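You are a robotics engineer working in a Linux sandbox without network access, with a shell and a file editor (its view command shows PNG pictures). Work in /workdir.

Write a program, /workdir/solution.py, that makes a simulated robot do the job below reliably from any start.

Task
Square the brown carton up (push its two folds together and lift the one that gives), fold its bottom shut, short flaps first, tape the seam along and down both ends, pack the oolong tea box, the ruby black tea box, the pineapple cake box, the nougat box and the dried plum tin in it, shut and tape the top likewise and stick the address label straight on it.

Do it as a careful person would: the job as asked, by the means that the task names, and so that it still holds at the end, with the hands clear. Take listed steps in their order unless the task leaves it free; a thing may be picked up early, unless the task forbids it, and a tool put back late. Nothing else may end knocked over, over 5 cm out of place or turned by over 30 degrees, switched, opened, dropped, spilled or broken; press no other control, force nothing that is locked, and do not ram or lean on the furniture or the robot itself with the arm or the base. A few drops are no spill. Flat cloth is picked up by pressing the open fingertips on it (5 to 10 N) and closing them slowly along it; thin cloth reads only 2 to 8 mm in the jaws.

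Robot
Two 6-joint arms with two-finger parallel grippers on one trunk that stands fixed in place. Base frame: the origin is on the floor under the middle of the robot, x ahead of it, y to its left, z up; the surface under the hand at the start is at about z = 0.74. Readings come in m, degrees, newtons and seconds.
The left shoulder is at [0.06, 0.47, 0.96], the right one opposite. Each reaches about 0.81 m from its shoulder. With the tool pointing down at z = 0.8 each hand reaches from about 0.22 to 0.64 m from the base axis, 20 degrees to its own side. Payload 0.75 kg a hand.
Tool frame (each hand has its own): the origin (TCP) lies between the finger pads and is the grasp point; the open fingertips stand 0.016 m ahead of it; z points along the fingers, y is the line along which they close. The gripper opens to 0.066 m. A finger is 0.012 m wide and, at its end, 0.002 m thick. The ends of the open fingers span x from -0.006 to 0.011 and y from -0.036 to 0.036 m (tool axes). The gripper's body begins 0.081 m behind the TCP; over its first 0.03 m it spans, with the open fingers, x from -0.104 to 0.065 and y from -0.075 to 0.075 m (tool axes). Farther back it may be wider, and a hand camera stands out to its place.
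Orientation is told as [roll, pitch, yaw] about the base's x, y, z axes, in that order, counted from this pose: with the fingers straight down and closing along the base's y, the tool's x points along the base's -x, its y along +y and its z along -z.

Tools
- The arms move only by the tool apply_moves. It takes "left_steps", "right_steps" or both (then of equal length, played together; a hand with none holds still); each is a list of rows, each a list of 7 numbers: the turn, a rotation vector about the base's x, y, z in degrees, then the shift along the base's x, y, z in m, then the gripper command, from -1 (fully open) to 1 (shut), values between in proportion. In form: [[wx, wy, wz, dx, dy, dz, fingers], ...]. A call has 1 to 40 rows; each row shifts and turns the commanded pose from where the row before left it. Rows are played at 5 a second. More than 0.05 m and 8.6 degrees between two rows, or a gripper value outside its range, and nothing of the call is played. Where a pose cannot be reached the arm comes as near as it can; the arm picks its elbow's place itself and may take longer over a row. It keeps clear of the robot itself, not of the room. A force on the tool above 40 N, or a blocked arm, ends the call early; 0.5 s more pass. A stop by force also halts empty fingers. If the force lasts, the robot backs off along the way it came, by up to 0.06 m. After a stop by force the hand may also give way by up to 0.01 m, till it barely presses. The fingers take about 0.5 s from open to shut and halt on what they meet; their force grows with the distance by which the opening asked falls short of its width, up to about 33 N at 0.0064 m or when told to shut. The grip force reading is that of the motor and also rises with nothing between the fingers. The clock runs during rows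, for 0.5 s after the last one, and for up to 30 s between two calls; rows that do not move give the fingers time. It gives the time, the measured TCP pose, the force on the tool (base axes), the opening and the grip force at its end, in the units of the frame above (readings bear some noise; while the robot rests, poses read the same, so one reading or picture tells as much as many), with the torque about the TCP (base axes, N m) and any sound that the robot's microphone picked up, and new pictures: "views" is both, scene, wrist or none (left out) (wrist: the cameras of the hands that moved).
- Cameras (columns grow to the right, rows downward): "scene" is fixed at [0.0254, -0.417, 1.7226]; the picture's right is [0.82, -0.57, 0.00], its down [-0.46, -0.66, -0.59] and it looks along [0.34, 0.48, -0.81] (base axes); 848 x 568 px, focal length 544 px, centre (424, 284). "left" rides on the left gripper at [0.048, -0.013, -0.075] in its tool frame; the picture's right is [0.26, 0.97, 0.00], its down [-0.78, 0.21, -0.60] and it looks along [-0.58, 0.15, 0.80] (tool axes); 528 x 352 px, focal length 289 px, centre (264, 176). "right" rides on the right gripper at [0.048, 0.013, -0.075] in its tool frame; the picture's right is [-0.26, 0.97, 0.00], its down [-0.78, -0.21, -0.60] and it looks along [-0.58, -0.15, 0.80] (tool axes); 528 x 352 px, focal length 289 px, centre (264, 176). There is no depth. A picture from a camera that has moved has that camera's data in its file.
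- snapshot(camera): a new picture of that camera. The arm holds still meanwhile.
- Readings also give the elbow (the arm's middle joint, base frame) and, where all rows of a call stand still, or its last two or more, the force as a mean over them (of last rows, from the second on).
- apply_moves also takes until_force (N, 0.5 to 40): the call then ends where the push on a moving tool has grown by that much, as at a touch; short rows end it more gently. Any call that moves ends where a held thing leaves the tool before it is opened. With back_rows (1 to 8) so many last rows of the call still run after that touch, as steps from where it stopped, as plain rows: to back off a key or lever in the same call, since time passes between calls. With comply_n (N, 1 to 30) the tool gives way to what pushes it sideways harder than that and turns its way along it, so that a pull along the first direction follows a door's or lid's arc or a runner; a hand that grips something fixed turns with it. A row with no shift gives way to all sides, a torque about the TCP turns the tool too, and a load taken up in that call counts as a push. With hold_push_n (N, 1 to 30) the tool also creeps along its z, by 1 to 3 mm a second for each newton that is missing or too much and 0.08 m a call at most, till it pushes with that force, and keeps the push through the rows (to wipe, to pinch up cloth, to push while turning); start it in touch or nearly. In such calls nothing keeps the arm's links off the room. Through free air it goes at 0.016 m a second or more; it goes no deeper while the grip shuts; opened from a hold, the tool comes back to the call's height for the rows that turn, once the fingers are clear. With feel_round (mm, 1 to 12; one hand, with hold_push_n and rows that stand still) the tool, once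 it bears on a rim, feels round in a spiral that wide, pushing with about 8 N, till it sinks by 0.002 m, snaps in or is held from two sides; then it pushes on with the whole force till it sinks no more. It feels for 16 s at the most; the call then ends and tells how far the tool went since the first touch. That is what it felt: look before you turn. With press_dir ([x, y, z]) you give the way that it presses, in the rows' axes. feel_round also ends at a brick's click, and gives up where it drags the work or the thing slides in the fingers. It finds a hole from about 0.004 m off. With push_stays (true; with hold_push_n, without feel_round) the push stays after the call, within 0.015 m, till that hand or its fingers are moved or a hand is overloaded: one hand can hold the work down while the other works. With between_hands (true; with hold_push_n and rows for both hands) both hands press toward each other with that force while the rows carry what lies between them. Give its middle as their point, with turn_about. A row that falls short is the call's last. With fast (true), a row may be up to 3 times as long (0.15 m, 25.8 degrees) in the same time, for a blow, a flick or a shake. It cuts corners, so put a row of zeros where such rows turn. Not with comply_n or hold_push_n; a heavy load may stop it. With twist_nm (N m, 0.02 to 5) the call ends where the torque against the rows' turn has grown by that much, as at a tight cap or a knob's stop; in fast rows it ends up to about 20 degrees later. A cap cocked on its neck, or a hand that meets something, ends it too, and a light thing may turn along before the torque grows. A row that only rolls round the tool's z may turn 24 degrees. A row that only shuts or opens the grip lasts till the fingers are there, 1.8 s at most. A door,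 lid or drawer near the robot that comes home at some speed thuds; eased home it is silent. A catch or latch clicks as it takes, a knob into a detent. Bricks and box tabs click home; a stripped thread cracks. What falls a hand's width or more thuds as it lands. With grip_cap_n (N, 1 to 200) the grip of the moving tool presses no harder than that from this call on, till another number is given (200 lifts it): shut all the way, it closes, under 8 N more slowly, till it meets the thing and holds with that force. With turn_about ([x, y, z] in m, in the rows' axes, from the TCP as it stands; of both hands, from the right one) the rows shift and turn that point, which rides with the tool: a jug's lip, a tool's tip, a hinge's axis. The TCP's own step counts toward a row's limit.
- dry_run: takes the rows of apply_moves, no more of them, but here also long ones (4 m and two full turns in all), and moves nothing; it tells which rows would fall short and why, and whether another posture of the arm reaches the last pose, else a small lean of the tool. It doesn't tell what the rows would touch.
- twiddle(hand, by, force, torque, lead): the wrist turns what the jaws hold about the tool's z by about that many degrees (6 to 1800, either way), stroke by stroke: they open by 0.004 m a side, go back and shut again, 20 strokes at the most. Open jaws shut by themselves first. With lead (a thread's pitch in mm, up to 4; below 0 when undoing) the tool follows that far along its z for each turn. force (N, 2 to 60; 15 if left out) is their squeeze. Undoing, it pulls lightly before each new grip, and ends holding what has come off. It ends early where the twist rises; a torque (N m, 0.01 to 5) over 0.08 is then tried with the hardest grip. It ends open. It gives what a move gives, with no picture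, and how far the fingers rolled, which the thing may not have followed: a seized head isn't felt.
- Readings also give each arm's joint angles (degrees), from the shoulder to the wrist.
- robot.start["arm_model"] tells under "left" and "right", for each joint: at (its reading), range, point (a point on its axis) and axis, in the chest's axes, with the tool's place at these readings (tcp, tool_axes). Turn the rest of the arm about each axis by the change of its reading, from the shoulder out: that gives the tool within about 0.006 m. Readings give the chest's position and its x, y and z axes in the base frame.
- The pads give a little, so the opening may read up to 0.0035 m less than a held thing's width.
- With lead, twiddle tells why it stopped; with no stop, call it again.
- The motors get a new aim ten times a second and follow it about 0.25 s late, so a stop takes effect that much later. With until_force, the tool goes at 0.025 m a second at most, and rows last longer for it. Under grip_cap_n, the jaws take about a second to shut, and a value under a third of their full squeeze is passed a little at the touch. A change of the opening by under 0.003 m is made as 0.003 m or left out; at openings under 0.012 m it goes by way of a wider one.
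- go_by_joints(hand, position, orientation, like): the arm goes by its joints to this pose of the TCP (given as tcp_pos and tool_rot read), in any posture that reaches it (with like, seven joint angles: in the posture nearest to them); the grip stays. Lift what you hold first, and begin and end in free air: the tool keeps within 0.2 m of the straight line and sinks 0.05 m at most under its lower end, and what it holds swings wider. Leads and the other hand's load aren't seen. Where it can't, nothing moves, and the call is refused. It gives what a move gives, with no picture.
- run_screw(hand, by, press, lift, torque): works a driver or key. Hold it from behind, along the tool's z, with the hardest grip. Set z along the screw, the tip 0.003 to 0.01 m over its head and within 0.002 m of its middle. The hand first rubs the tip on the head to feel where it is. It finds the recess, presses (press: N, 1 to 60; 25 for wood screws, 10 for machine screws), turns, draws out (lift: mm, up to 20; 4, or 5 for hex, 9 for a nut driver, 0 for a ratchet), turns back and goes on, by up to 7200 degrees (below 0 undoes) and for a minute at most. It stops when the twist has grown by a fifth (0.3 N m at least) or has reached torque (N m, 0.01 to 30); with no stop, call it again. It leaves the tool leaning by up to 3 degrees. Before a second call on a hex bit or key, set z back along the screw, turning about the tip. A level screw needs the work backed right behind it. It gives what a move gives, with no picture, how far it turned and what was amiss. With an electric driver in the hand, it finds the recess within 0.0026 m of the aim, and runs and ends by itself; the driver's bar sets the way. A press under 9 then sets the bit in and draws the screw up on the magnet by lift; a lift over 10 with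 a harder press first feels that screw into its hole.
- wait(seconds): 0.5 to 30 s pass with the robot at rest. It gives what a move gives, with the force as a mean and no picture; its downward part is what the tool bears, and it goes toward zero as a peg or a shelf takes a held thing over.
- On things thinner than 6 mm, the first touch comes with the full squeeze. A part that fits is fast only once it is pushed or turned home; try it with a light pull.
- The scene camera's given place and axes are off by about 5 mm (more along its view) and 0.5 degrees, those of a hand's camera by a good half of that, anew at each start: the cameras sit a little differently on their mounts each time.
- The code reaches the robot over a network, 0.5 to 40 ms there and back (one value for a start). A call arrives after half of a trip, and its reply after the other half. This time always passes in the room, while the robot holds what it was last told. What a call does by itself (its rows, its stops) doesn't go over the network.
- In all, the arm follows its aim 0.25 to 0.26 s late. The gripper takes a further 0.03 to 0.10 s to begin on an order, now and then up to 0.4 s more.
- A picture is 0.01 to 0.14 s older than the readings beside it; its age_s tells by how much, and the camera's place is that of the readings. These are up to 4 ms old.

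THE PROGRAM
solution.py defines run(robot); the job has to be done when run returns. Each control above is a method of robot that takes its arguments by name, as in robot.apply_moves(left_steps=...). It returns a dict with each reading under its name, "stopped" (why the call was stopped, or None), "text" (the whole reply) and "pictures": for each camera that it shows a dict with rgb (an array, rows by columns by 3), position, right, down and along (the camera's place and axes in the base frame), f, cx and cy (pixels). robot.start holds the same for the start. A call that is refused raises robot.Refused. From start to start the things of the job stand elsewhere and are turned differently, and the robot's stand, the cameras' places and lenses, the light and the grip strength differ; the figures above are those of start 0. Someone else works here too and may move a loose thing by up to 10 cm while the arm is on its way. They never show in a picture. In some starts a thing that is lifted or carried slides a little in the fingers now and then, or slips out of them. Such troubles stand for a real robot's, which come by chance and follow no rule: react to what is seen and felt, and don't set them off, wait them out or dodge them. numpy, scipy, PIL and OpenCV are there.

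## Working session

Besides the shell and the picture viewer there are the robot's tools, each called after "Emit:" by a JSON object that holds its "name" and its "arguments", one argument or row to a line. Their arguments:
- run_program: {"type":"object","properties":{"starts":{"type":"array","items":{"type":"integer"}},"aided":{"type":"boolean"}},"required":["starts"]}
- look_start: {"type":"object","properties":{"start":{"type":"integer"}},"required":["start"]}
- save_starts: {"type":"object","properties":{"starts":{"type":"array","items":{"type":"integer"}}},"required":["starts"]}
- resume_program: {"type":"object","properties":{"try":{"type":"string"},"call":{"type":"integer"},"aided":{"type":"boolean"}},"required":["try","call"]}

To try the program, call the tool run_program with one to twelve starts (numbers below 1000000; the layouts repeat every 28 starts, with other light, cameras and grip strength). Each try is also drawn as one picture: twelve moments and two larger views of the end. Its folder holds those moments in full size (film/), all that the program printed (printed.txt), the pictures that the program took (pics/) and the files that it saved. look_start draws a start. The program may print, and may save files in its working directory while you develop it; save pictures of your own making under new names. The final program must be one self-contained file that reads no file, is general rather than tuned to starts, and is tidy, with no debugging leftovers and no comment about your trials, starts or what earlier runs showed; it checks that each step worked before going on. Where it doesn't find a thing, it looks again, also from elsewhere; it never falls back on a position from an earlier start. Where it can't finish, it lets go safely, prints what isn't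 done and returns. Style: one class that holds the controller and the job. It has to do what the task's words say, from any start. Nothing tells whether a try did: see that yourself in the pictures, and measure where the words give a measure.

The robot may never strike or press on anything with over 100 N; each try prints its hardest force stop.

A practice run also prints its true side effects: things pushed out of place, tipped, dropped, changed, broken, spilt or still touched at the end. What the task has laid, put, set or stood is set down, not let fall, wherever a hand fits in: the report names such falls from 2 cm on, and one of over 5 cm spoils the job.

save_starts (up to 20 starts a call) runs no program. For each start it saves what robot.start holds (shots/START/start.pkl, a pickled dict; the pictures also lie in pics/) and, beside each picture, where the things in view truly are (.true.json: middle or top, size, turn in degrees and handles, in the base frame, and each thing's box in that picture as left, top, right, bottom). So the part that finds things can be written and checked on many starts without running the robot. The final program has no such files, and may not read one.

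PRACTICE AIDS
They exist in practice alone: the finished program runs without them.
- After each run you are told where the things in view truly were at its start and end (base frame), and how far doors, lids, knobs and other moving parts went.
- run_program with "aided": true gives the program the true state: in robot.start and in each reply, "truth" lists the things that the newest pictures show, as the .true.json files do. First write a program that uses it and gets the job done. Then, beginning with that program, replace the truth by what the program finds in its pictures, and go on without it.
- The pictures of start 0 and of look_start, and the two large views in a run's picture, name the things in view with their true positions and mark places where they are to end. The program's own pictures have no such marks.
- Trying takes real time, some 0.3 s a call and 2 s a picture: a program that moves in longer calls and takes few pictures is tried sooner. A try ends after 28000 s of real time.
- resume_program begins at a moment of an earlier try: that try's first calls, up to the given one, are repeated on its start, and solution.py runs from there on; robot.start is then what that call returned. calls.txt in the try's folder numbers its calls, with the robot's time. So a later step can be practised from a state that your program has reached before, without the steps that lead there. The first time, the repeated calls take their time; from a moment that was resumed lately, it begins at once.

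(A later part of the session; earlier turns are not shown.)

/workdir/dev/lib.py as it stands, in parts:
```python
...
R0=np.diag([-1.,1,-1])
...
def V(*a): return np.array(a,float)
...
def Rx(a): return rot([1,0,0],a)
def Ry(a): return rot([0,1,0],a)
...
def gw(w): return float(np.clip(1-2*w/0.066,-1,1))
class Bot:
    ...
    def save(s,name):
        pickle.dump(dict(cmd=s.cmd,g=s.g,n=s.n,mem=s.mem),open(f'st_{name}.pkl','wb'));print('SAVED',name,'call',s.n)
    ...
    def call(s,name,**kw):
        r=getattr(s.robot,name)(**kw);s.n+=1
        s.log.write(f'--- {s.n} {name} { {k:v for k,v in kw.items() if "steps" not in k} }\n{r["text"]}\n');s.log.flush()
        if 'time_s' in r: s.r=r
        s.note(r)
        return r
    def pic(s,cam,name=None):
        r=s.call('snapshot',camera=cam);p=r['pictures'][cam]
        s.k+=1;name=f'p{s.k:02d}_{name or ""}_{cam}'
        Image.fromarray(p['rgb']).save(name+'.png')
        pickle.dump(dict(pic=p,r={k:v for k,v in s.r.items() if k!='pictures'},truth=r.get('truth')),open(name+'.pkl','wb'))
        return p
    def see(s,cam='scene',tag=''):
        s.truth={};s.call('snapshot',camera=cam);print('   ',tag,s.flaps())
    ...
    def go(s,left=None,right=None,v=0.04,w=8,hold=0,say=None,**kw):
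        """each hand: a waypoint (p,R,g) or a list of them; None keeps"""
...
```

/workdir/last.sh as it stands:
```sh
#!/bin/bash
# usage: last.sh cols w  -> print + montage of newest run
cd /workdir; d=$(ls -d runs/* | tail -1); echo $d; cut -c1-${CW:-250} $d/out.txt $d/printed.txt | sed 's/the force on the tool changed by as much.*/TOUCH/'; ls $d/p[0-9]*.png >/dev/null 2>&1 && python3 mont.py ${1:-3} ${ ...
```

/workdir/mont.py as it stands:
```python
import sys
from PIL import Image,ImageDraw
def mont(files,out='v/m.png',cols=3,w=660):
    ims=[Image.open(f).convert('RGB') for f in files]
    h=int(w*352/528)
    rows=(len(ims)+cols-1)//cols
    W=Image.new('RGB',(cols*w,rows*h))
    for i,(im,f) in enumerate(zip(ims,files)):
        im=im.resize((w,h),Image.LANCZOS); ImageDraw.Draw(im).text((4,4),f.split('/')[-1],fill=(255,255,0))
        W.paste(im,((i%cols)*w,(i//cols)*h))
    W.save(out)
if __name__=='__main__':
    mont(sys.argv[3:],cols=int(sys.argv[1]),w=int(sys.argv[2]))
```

Emit:
{"name": "resume_program", "arguments": {
  "try": "010_start0",
  "call": 14,
  "aided": true
}}

```text
start 0: the program ran to its end; ended at 46 s after 30 calls; force stops 0; side effects: parcel right is still touched; parcel left is still touched; picture: runs/011_start0/film.png
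truly, at the start (base frame, m): brown carton middle [0.47, 0.155, 0.742], turned -90.0 degrees; oolong tea box middle [0.555, 0.452, 0.766], turned -92.0 degrees; brown carton inside top [0.425, 0.155, 0.818], turned -90.0 degrees; ruby black tea box middle [0.551, 0.358, 0.766], turned -92.0 degrees; pineapple cake box middle [0.442, 0.456, 0.764], turned -92.0 degrees; nougat box middle [0.438, 0.362, 0.764], turned -92.0 degrees; dried plum tin middle [0.343, 0.413, 0.766], turned -92.0 degrees; address label middle [0.419, -0.387, 0.815], turned -91.0 degrees; label feeder middle [0.445, -0.388, 0.777], turned -91.0 degrees; white parts board middle [0.455, 0.409, 0.743], turned -92.0 degrees; brown carton left bottom flap middle [0.385, 0.19, 0.748], turned to 0.0 degrees (shut 90.0, open 0.0); brown carton front bottom flap middle [0.381, 0.155, 0.742], turned to 0.0 degrees (shut 90.0, open 0.0); brown carton left wall middle [0.47, 0.19, 0.748], turned to 2.0 degrees (shut 90.0, open 0.0); red tape gun middle [0.492, -0.218, 0.769], turned 3.0 degrees; brown carton left top flap middle [0.555, 0.19, 0.748], turned to 0.0 degrees (shut 90.0, open 0.0); brown carton front top flap middle [0.559, 0.155, 0.742], turned to 0.0 degrees (shut 90.0, open 0.0)
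truly, at the end (base frame, m): brown carton middle [0.475, 0.149, 0.76], turned -89.0 degrees; oolong tea box middle [0.555, 0.452, 0.766], turned -92.0 degrees; brown carton inside top [0.43, 0.161, 0.836], turned -89.0 degrees; ruby black tea box middle [0.551, 0.358, 0.766], turned -92.0 degrees; pineapple cake box middle [0.442, 0.456, 0.764], turned -92.0 degrees; nougat box middle [0.438, 0.362, 0.764], turned -92.0 degrees; dried plum tin middle [0.343, 0.413, 0.766], turned -92.0 degrees; address label middle [0.419, -0.387, 0.815], turned -91.0 degrees; brown carton left wall middle [0.473, 0.197, 0.787], turned to 24.2 degrees (shut 90.0, open 0.0); brown carton right wall middle [0.479, -0.022, 0.82], turned to 24.2 degrees (shut 90.0, open 0.0); brown carton right bottom flap middle [0.394, -0.024, 0.82], turned to 0.0 degrees (shut 90.0, open 0.0); brown carton left bottom flap middle [0.388, 0.195, 0.787], turned to 0.0 degrees (shut 90.0, open 0.0); brown carton back wall middle [0.478, 0.025, 0.847], turned to 155.8 degrees (shut 90.0, open 0.0); brown carton left top flap middle [0.558, 0.199, 0.787], turned to 0.0 degrees (shut 90.0, open 0.0); brown carton back bottom flap middle [0.389, 0.023, 0.847], turned to 0.0 degrees (shut 90.0, open 0.0); brown carton right top flap middle [0.564, -0.02, 0.82], turned to -0.0 degrees (shut 90.0, open 0.0)
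truly, parts that move: brown carton left bottom flap turns from 90 (shut) to 0 (open) degrees: 0 at the start, 0 to 0 on the way, 0 at the end; brown carton front bottom flap turns from 90 (shut) to 0 (open) degrees: 0 at the start, 0 to 0.1 on the way, 0.1 at the end; brown carton left wall turns from 90 (shut) to 0 (open) degrees: 2 at the start, 2 to 58.1 on the way, 24.2 at the end; brown carton left top flap turns from 90 (shut) to 0 (open) degrees: 0 at the start, 0 to 0 on the way, 0 at the end; brown carton front top flap turns from 90 (shut) to 0 (open) degrees: 0 at the start, 0 to 0 on the way, 0 at the end; brown carton back wall turns from 90 (shut) to 0 (open) degrees: 178 at the start, 121.9 to 178 on the way, 155.8 at the end; brown carton back bottom flap turns from 90 (shut) to 0 (open) degrees: 0 at the start, 0 to 0 on the way, 0 at the end; brown carton right bottom flap turns from 90 (shut) to 0 (open) degrees: -0 at the start, -0 to -0 on the way, 0 at the end
```

```bash
/workdir/last.sh 2 600 | sed 's/K[bt]f=[-0-9.]* //g; s/[flr][bt]f=[-0-9.]* //g'
```

```text
runs/011_start0
[15] 17s a15 l:(457,265,756) e(10,18,10) r(1,-1,2) F(3,18,15) w0 r:(454,-107,792) e(7,-22,-19) r(-4,1,-1) F(5,-10,-1) w0  
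     Kw=166.1 lw=13.9  C[0.475, 0.149, 0.742] y-91.0 t0
[17] 18s a25 l:(456,265,756) e(10,10,10) r(0,-2,1) F(9,9,9) w0 r:(450,-101,817) e(3,-14,-15) r(-3,1,-1) F(5,-4,-1) w0  
     Kw=155.3 lw=24.7  C[0.473, 0.148, 0.742] y-91.0 t0
[19] 19s a40 l:(455,265,756) e(8,6,10) r(0,-2,1) F(11,2,6) w0 r:(451,-81,849) e(3,-9,-10) r(-2,0,-1) F(6,-3,2) w0  
     Kw=138.4 lw=41.6  C[0.474, 0.148, 0.742] y-91.0 t0
[22] 21s a55 l:(455,266,756) e(8,7,10) r(0,-1,1) F(10,2,6) w0 r:(448,-50,872) e(0,-3,-3) r(-1,0,-1) F(4,0,1) w0  
     Kw=121.9 lw=58.1  C[0.473, 0.147, 0.742] y-91.0 t0
[24] 22s a70 l:(454,266,756) e(7,7,10) r(0,-1,2) F(10,1,6) w0 r:(448,-20,885) e(0,-3,2) r(-1,0,-1) F(-4,-3,2) w0  
     Kw=137.3 lw=42.7 rw=42.7  C[0.475, 0.151, 0.771] y-89.0 t15
[26] 24s a90 l:(454,265,756) e(7,6,10) r(0,-1,1) F(9,2,6) w0 r:(451,23,886) e(2,-5,2) r(-1,1,-2) F(-4,-5,2) w0  
     Kw=149.7 lw=30.3 rw=30.3  C[0.479, 0.161, 0.793] y-87.0 t28
SAVED s90 call 28
[29] 26s a105 l:(454,266,756) e(7,7,10) r(0,-1,1) F(9,2,6) w0 r:(451,60,879) e(2,-5,1) r(-1,1,-2) F(-5,-5,2) w0  
     Kw=154.3 lw=25.7 rw=25.7  C[0.479, 0.169, 0.806] y-86.0 t36
[31] 28s a120 l:(453,265,756) e(6,6,10) r(0,-1,1) F(8,1,6) w0 r:(450,94,865) e(1,-4,1) r(-1,1,-1) F(-4,-6,2) w0  
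     Kw=157.2 lw=22.8 rw=22.8  C[0.478, 0.174, 0.812] y-87.0 t40
SAVED s120 call 33
[34] 30s back100 r:(448,46,859) e(-1,-1,-22) r(-2,2,-1) F(5,4,-3) w0  
     Kw=157.2 lw=22.8 rw=22.8  C[0.478, 0.165, 0.801] y-87.0 t33
[36] 32s back80 r:(445,-3,863) e(-4,-1,-17) r(-2,2,-1) F(4,4,-4) w0  
     Kw=155.8 lw=24.2 rw=24.2  C[0.476, 0.155, 0.782] y-88.0 t21
[38] 34s back60 r:(445,-47,850) e(-4,0,-15) r(-2,2,-1) F(4,4,-3) w0  
     Kw=155.8 lw=24.2 rw=24.2  C[0.475, 0.151, 0.769] y-89.0 t14
[40] 35s back40 r:(446,-85,848) e(-3,2,-12) r(-1,2,-1) F(5,3,-5) w0  
     Kw=155.8 lw=24.2 rw=24.2  C[0.475, 0.15, 0.76] y-89.0 t9
     Kw=155.8 lw=24.2 rw=24.2  C[0.475, 0.149, 0.76] y-89.0 t10
```

View /workdir/v/m.png

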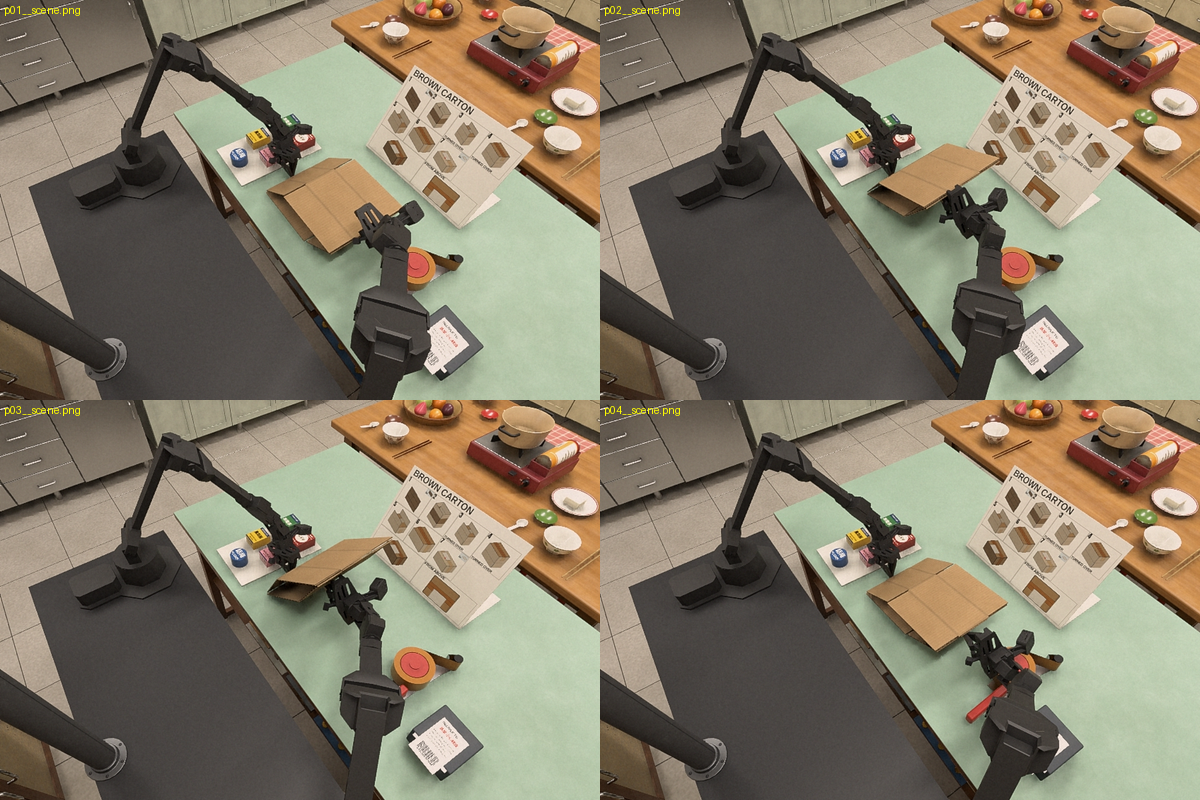

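```bash
cd /workdir; cat > solution.py <<'EOF'
import sys; sys.path.insert(0,'/workdir/dev')
from lib import *
def run(robot):
    b=Bot(robot,'/workdir/runs/010_start0/st_open.pkl')
    yv=0.039
    def C(a): t=np.radians(a);return V(0.455,yv-0.15*np.cos(t),0.7435+0.15*np.sin(t))
    for a,r,pre,lp in ((15,5,V(0,.022,.02),.008),(25,10,V(0,.014,.018),.008),(40,15,V(0,.01,.012),.004),(55,22,V(0,.008,.006),0),(65,25,V(0,.008,.004),0)):
        R=Ry(-15)@Rx(r)@R0
        b.go(right=(C(a)+V(0,-.004,-.007)-0.016*R[:,2]+pre,R),left=(b.cmd['left'][0]+V(0,lp,0),),v=0.008,say=f'a{a}');b.see()
    b.go(right=(C(35)+V(0,-.03,.02),R),v=0.015);b.see(tag='released')
    R=Ry(-10)@Rx(50)@R0
    b.go(right=(C(28)+V(0,-.02,.03),R,gw(0.05)))
    b.save('fork')
    for a in (30,45,60,75,88):
        b.go(right=(C(a)+0.012*R[:,2]+V(0,0,0.008*(a<60)),R),v=0.01,say=f'f{a}');b.see()
    b.pic('scene');b.pic('right')
    b.go(left=[([0.45,0.30,0.80],),([0.45,0.36,0.95],)]);b.see(tag='left off')
    for a in (100,112,124):
        b.go(right=(C(a)+0.014*R[:,2]+V(0,0,-0.004),R),v=0.01,say=f'f{a}');b.see()
    b.pic('scene')
    b.go(right=(C(90)+V(0,-0.03,0.04),R),v=0.015);b.see(tag='released')
    b.call('wait',seconds=20);b.see(tag='later')
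    b.pic('scene');b.save('sq')
EOF
cat > show.sh <<'EOF'
/workdir/last.sh "$@" | sed 's/Kw=[-0-9.]* //g; s/[Kflr][bt]f=-\?0.[0-9] //g'
EOF
chmod +x show.sh
```

```text
(no output)
```

Emit:
{"name": "resume_program", "arguments": {
  "try": "010_start0",
  "call": 14,
  "aided": true
}}

```text
start 0: the program ran to its end; ended at 62 s after 39 calls; force stops 0; side effects: none; picture: runs/012_start0/film.png
truly, at the start (base frame, m): brown carton middle [0.47, 0.155, 0.742], turned -90.0 degrees; oolong tea box middle [0.555, 0.452, 0.766], turned -92.0 degrees; brown carton inside top [0.425, 0.155, 0.818], turned -90.0 degrees; ruby black tea box middle [0.551, 0.358, 0.766], turned -92.0 degrees; pineapple cake box middle [0.442, 0.456, 0.764], turned -92.0 degrees; nougat box middle [0.438, 0.362, 0.764], turned -92.0 degrees; dried plum tin middle [0.343, 0.413, 0.766], turned -92.0 degrees; address label middle [0.419, -0.387, 0.815], turned -91.0 degrees; label feeder middle [0.445, -0.388, 0.777], turned -91.0 degrees; white parts board middle [0.455, 0.409, 0.743], turned -92.0 degrees; brown carton left bottom flap middle [0.385, 0.19, 0.748], turned to 0.0 degrees (shut 90.0, open 0.0); brown carton front bottom flap middle [0.381, 0.155, 0.742], turned to 0.0 degrees (shut 90.0, open 0.0); brown carton left wall middle [0.47, 0.19, 0.748], turned to 2.0 degrees (shut 90.0, open 0.0); red tape gun middle [0.492, -0.218, 0.769], turned 3.0 degrees; brown carton left top flap middle [0.555, 0.19, 0.748], turned to 0.0 degrees (shut 90.0, open 0.0); brown carton front top flap middle [0.559, 0.155, 0.742], turned to 0.0 degrees (shut 90.0, open 0.0)
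truly, at the end (base frame, m): brown carton middle [0.473, 0.147, 0.742], turned -90.0 degrees; oolong tea box middle [0.555, 0.452, 0.766], turned -92.0 degrees; brown carton inside top [0.428, 0.147, 0.818], turned -90.0 degrees; ruby black tea box middle [0.551, 0.358, 0.766], turned -92.0 degrees; pineapple cake box middle [0.442, 0.456, 0.764], turned -92.0 degrees; nougat box middle [0.438, 0.362, 0.764], turned -92.0 degrees; dried plum tin middle [0.343, 0.413, 0.766], turned -92.0 degrees; address label middle [0.419, -0.387, 0.815], turned -91.0 degrees; brown carton back wall middle [0.472, 0.005, 0.794], turned to 161.1 degrees (shut 90.0, open 0.0); brown carton back bottom flap middle [0.383, 0.006, 0.794], turned to 0.0 degrees (shut 90.0, open 0.0); brown carton back top flap middle [0.56, 0.004, 0.794], turned to 0.0 degrees (shut 90.0, open 0.0); brown carton right bottom flap middle [0.386, -0.034, 0.766], turned to -0.0 degrees (shut 90.0, open 0.0); white parts board middle [0.455, 0.409, 0.743], turned -92.0 degrees; brown carton left wall middle [0.473, 0.187, 0.77], turned to 18.9 degrees (shut 90.0, open 0.0); brown carton front bottom flap middle [0.384, 0.148, 0.742], turned to 0.0 degrees (shut 90.0, open 0.0); brown carton left bottom flap middle [0.388, 0.187, 0.77], turned to 0.0 degrees (shut 90.0, open 0.0)
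truly, parts that move: brown carton left bottom flap turns from 90 (shut) to 0 (open) degrees: 0 at the start, 0 to 0 on the way, 0 at the end; brown carton front bottom flap turns from 90 (shut) to 0 (open) degrees: 0 at the start, 0 to 0 on the way, 0 at the end; brown carton left wall turns from 90 (shut) to 0 (open) degrees: 2 at the start, 2 to 64.5 on the way, 18.9 at the end; brown carton left top flap turns from 90 (shut) to 0 (open) degrees: 0 at the start, 0 to 0 on the way, 0 at the end; brown carton front top flap turns from 90 (shut) to 0 (open) degrees: 0 at the start, 0 to 0.3 on the way, 0.3 at the end; brown carton right bottom flap turns from 90 (shut) to 0 (open) degrees: -0 at the start, -0 to -0 on the way, -0 at the end; brown carton back wall turns from 90 (shut) to 0 (open) degrees: 173.2 at the start, 115.5 to 173.2 on the way, 161.1 at the end; brown carton back bottom flap turns from 90 (shut) to 0 (open) degrees: 0 at the start, 0 to 0 on the way, 0 at the end
```

```bash
/workdir/show.sh 2 600
```

```text
runs/012_start0
[15] 17s a15 l:(457,264,756) e(10,17,10) r(0,-1,2) F(4,15,10) w0 r:(453,-107,792) e(2,-18,-19) r(-4,1,-1) F(6,-4,-1) w0  
     lw=13.0  C[0.474, 0.148, 0.742] y-91.0 t0
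[17] 18s a25 l:(456,264,756) e(9,9,10) r(0,-2,1) F(10,7,10) w0 r:(454,-105,818) e(3,-15,-16) r(-3,1,-1) F(5,-3,-1) w0  
     lw=13.1  C[0.474, 0.148, 0.75] y-91.0 t4
[19] 20s a40 l:(455,264,756) e(8,5,10) r(0,-2,1) F(11,1,6) w0 r:(451,-90,840) e(0,-16,-20) r(-3,2,-1) F(1,-6,-2) w0  
     lw=33.8  C[0.473, 0.147, 0.742] y-91.0 t0
[21] 21s a55 l:(455,264,756) e(8,5,10) r(0,-1,1) F(9,2,7) w0 r:(454,-62,870) e(3,-13,-9) r(-2,1,-1) F(-1,-8,4) w0  
     lw=51.7  C[0.474, 0.147, 0.742] y-90.0 t0
[23] 22s a65 l:(454,264,756) e(7,5,10) r(0,-1,1) F(11,2,6) w0 r:(452,-33,894) e(1,-6,3) r(-1,0,-1) F(-4,-7,1) w0  
     lw=64.5  C[0.473, 0.146, 0.745] y-91.0 t1
    released lw=19.4  C[0.473, 0.147, 0.742] y-90.0 t0
SAVED fork call 27
[28] 27s f30 r:(454,-85,824) e(-3,-3,5) r(0,1,-1) F(-4,-3,2) w50  
     lw=18.9  C[0.473, 0.147, 0.742] y-90.0 t0
[30] 28s f45 r:(452,-64,835) e(-4,-6,-15) r(-1,2,-1) F(0,-1,-2) w50  
     lw=18.9  C[0.473, 0.147, 0.742] y-90.0 t0
[32] 30s f60 r:(451,-31,858) e(-5,-4,-8) r(-1,1,-1) F(-2,-2,0) w50  
     lw=18.9  C[0.473, 0.147, 0.742] y-90.0 t0
[34] 31s f75 r:(456,7,883) e(-1,-2,2) r(0,0,-1) F(-5,-4,1) w50  
     lw=18.9 rw=18.9  C[0.473, 0.147, 0.742] y-90.0 t0
[36] 32s f88 r:(455,40,888) e(-1,-3,3) r(-1,0,-1) F(-4,-5,1) w50  
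     lw=18.9  C[0.473, 0.147, 0.742] y-90.0 t0
    left off lw=18.9  C[0.473, 0.147, 0.742] y-90.0 t0
[42] 36s f100 r:(457,72,879) e(0,-3,0) r(-1,0,-1) F(-5,-5,2) w50  
     lw=18.9  C[0.473, 0.147, 0.742] y-90.0 t0
[44] 37s f112 r:(457,102,871) e(1,-4,1) r(-1,0,-1) F(-7,-6,1) w50  
     lw=18.9  C[0.473, 0.147, 0.742] y-90.0 t0
[46] 39s f124 r:(457,130,855) e(0,-4,0) r(-1,0,-1) F(-6,-8,1) w50  
     lw=18.9  C[0.473, 0.147, 0.742] y-90.0 t0
    released lw=18.9  C[0.473, 0.147, 0.742] y-90.0 t0
    later lw=18.9  C[0.473, 0.147, 0.742] y-90.0 t0
SAVED sq call 53
```

View /workdir/v/m.png

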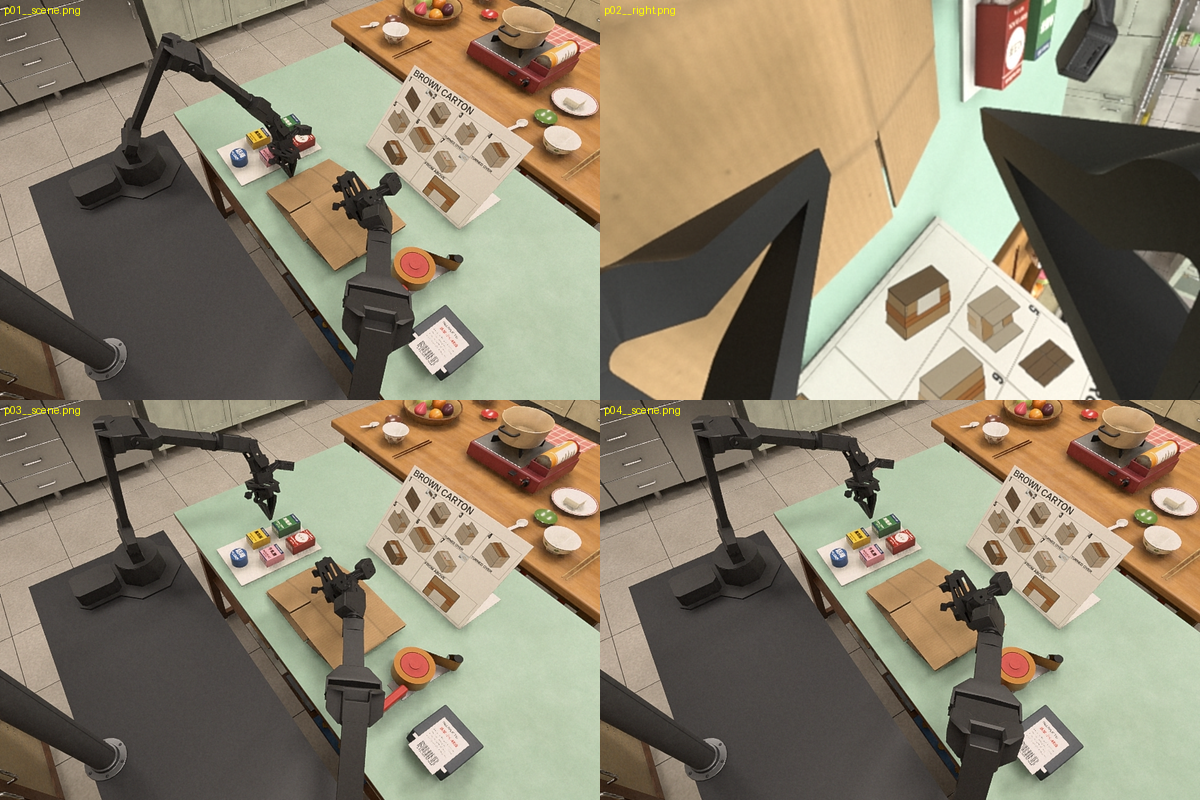

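```bash
cd /workdir; cat > solution.py <<'EOF'
import sys; sys.path.insert(0,'/workdir/dev')
from lib import *
def run(robot):
    b=Bot(robot,'/workdir/runs/012_start0/st_fork.pkl')
    yv=0.037
    def C(a): t=np.radians(a);return V(0.46,yv-0.15*np.cos(t),0.7435+0.15*np.sin(t))
    R=Ry(-10)@Rx(35)@R0
    b.go(right=[(C(19)+V(0,-.035,.04),R,-1),(C(19)+V(0,-.025,.008),R)],v=0.015)
    b.go(right=(C(19)+V(0,0.002,0.002),R),v=0.008,say='in');b.pic('right')
    for a,r in ((30,40),(45,45),(60,50),(75,50),(88,50)):
        R=Ry(-10)@Rx(r)@R0
        b.go(right=(C(a)+0.02*R[:,2]+V(0,0,0.014*(a<60)),R),v=0.01,say=f'f{a}');b.see()
    b.pic('scene');b.pic('right')
    b.go(left=[([0.45,0.30,0.80],),([0.45,0.36,0.95],)]);b.see(tag='left off')
    b.save('s90')
    for a in (100,112,124,134):
        b.go(right=(C(a)+0.022*R[:,2]+V(0,0,-0.004),R),v=0.01,say=f'f{a}');b.see()
    b.pic('scene')
    b.go(right=(C(90)+V(0,-0.03,0.04),R),v=0.015);b.see(tag='released')
    b.call('wait',seconds=10);b.see(tag='later')
    b.pic('scene');b.save('sq')
EOF
```

```text
(no output)
```

Emit:
{"name": "resume_program", "arguments": {
  "try": "012_start0",
  "call": 13,
  "aided": true
}}

```text
start 0: the program ran to its end; ended at 44 s after 31 calls; force stops 1, the hardest at 40 N; side effects: none; picture: runs/013_start0/film.png
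truly, at the start (base frame, m): brown carton middle [0.47, 0.155, 0.742], turned -90.0 degrees; oolong tea box middle [0.555, 0.452, 0.766], turned -92.0 degrees; brown carton inside top [0.425, 0.155, 0.818], turned -90.0 degrees; ruby black tea box middle [0.551, 0.358, 0.766], turned -92.0 degrees; pineapple cake box middle [0.442, 0.456, 0.764], turned -92.0 degrees; nougat box middle [0.438, 0.362, 0.764], turned -92.0 degrees; dried plum tin middle [0.343, 0.413, 0.766], turned -92.0 degrees; address label middle [0.419, -0.387, 0.815], turned -91.0 degrees; label feeder middle [0.445, -0.388, 0.777], turned -91.0 degrees; white parts board middle [0.455, 0.409, 0.743], turned -92.0 degrees; brown carton left bottom flap middle [0.385, 0.19, 0.748], turned to 0.0 degrees (shut 90.0, open 0.0); brown carton front bottom flap middle [0.381, 0.155, 0.742], turned to 0.0 degrees (shut 90.0, open 0.0); brown carton left wall middle [0.47, 0.19, 0.748], turned to 2.0 degrees (shut 90.0, open 0.0); red tape gun middle [0.492, -0.218, 0.769], turned 3.0 degrees; brown carton left top flap middle [0.555, 0.19, 0.748], turned to 0.0 degrees (shut 90.0, open 0.0); brown carton front top flap middle [0.559, 0.155, 0.742], turned to 0.0 degrees (shut 90.0, open 0.0)
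truly, at the end (base frame, m): brown carton middle [0.482, 0.243, 0.774], turned -87.0 degrees; oolong tea box middle [0.555, 0.452, 0.766], turned -92.0 degrees; brown carton inside top [0.437, 0.23, 0.849], turned -87.0 degrees; ruby black tea box middle [0.551, 0.359, 0.766], turned -92.0 degrees; pineapple cake box middle [0.442, 0.456, 0.764], turned -92.0 degrees; nougat box middle [0.438, 0.362, 0.764], turned -92.0 degrees; dried plum tin middle [0.343, 0.413, 0.766], turned -92.0 degrees; address label middle [0.419, -0.387, 0.815], turned -91.0 degrees; red tape gun middle [0.492, -0.218, 0.769], turned 3.0 degrees; brown carton left wall middle [0.481, 0.277, 0.785], turned to 2.0 degrees (shut 90.0, open 0.0); brown carton left bottom flap middle [0.396, 0.273, 0.784], turned to 0.1 degrees (shut 90.0, open 0.0); white parts board middle [0.455, 0.409, 0.743], turned -92.0 degrees; brown carton left top flap middle [0.565, 0.281, 0.787], turned to -0.8 degrees (shut 90.0, open 0.0); brown carton front bottom flap middle [0.394, 0.239, 0.773], turned to -0.0 degrees (shut 90.0, open 0.0); brown carton front top flap middle [0.571, 0.247, 0.775], turned to 0.7 degrees (shut 90.0, open 0.0); label feeder middle [0.445, -0.388, 0.777], turned -91.0 degrees
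truly, parts that move: brown carton left bottom flap turns from 90 (shut) to 0 (open) degrees: 0 at the start, 0 to 0.1 on the way, 0.1 at the end; brown carton front bottom flap turns from 90 (shut) to 0 (open) degrees: 0 at the start, 0 to 0.1 on the way, -0 at the end; brown carton left wall turns from 90 (shut) to 0 (open) degrees: 2 at the start, 2 to 6.8 on the way, 2 at the end; brown carton left top flap turns from 90 (shut) to 0 (open) degrees: 0 at the start, -0.8 to 0 on the way, -0.8 at the end; brown carton front top flap turns from 90 (shut) to 0 (open) degrees: 0 at the start, 0 to 0.7 on the way, 0.7 at the end; brown carton back wall turns from 90 (shut) to 0 (open) degrees: 178 at the start, 173.2 to 178 on the way, 178 at the end; brown carton back bottom flap turns from 90 (shut) to 0 (open) degrees: 0 at the start, -0.3 to 0 on the way, -0.3 at the end; brown carton back top flap turns from 90 (shut) to 0 (open) degrees: 0 at the start, 0 to 0.3 on the way, 0.3 at the end
```

```bash
/workdir/show.sh 3 500; head -15 /workdir/runs/012_start0/calls.txt | tail -4; tail -2 /workdir/runs/012_start0/calls.txt
```

```text
runs/013_start0
  !! IK right [ 0.4575 -0.1266  0.8381] [ 42. -10.  -0.] [ 29.  31. 102.  66.  35. -27.] 0.427
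[28] 17s None r:(475,-138,774) e(15,-8,-26) r(-54,0,-12) F(1,-1,7) w65  stopped in row 5 (right hand): the force on the tool passed its limit at 40 N (the readings are from after the stop); the commanded pose is now the measured one
  !! IK right [ 0.46   -0.1231  0.7988] [ 35. -10.   0.] [ 32.  36.  99.  56.  30. -17.] 0.438
[29] 19s in r:(488,-126,779) e(28,-23,-15) r(-54,0,-13) F(-9,-19,10) w64  
  !! IK right [ 0.4607 -0.0971  0.8001] [ 36. -10.   0.] [ 34.  38.  95.  55.  30. -14.] 0.451
[31] 20s f30 r:(478,-88,790) e(15,-7,-27) r(-53,1,-12) F(-6,-7,1) w66  
     lw=2.0  C[0.485, 0.154, 0.742] y-86.0 t0
  !! IK right [ 0.4626 -0.075   0.8239] [ 41. -10.   0.] [ 35.  37.  93.  60.  32. -16.] 0.46
[33] 22s f45 r:(479,-64,818) e(17,-9,-31) r(-53,1,-12) F(0,-1,0) w66  
     lw=2.0  C[0.485, 0.154, 0.742] y-86.0 t0
  !! IK right [ 0.4624 -0.0469  0.8524] [ 46. -10.  -0.] [ 36.  37.  89.  65.  34. -17.] 0.471
[35] 23s f60 r:(479,-30,838) e(16,-7,-22) r(-53,1,-12) F(-6,-8,0) w66  
     lw=2.0  C[0.485, 0.154, 0.742] y-86.0 t0
  !! IK right [ 0.4622 -0.0136  0.8645] [ 50. -10.  -0.] [ 39.  39.  84.  67.  35. -17.] 0.487
[37] 24s f75 r:(478,-21,843) e(16,-35,-33) r(-53,1,-12) F(-1,-2,1) w66  right hand out of reach, approached as far as the arm can: row 2 (row 2: joint 2 at its end (1 is at the shoulder); short by 0.009 m and 0.0 degrees)
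     lw=2.0  C[0.485, 0.154, 0.742] y-86.0 t0
  !! IK right [0.4622 0.0219 0.877 ] [ 50. -10.  -0.] [42. 42. 76. 61. 35. -6.] 0.511
[39] 25s f88 r:(478,-21,843) e(16,-68,-38) r(-53,1,-12) F(-1,-1,1) w66  right hand out of reach, approached as far as the arm can: row 1 (row 1: joint 2 at its end (1 is at the shoulder); short by 0.008 m and 0.0 degrees)
     lw=2.0  C[0.485, 0.154, 0.742] y-86.0 t0
[43] 27s None l:(460,366,949) e(11,6,-1) r(0,0,1) F(-1,0,-3) w0  heard: thud
    left off lw=2.0  C[0.482, 0.243, 0.774] y-87.0 t8
SAVED s90 call 44
  !! IK right [0.4623 0.0553 0.8789] [ 50. -10.  -0.] [44. 46. 68. 55. 35.  2.] 0.534
[45] 28s f100 r:(478,-20,842) e(15,-100,-31) r(-53,1,-12) F(-2,-1,2) w66  right hand out of reach, approached as far as the arm can: row 1 (row 1: joint 2 at its end (1 is at the shoulder); short by 0.006 m and 0.0 degrees)
     lw=2.0  C[0.482, 0.243, 0.774] y-87.0 t8
[47] 28s f112 r:(477,-19,841) e(15,-129,-24) r(-52,1,-12) F(-1,-1,1) w66  right hand out of reach, approached as far as the arm can: row 1 (row 1: joint 2 at its end (1 is at the shoulder); short by 0.007 m and 0.0 degrees)
     lw=2.0  C[0.482, 0.243, 0.774] y-87.0 t8
[49] 29s f124 r:(476,-18,840) e(13,-155,-10) r(-53,1,-12) F(0,-1,2) w66  right hand out of reach, approached as far as the arm can: row 1 (row 1: joint 2 at its end (1 is at the shoulder); short by 0.006 m and 0.0 degrees)
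     lw=2.0  C[0.482, 0.243, 0.774] y-87.0 t8
  !! IK right [0.4625 0.1513 0.839 ] [ 50. -10.  -0.] [51. 73. 22. 35. 44. 30.] 0.603
[51] 30s f134 r:(475,-15,837) e(12,-173,4) r(-52,1,-12) F(-1,-1,3) w66  right hand out of reach, approached as far as the arm can: row 1 (row 1: joint 2 at its end (1 is at the shoulder); short by 0.005 m and 0.0 degrees)
     lw=2.0  C[0.482, 0.243, 0.774] y-87.0 t8
    released lw=2.0  C[0.482, 0.243, 0.774] y-87.0 t8
    later lw=2.0  C[0.482, 0.243, 0.774] y-87.0 t8
SAVED sq call 58
12 14.3 s snapshot
13 15.7 s apply_moves
14 15.7 s snapshot
15 17.0 s apply_moves
52 61.9 s snapshot
53 61.9 s snapshot
```

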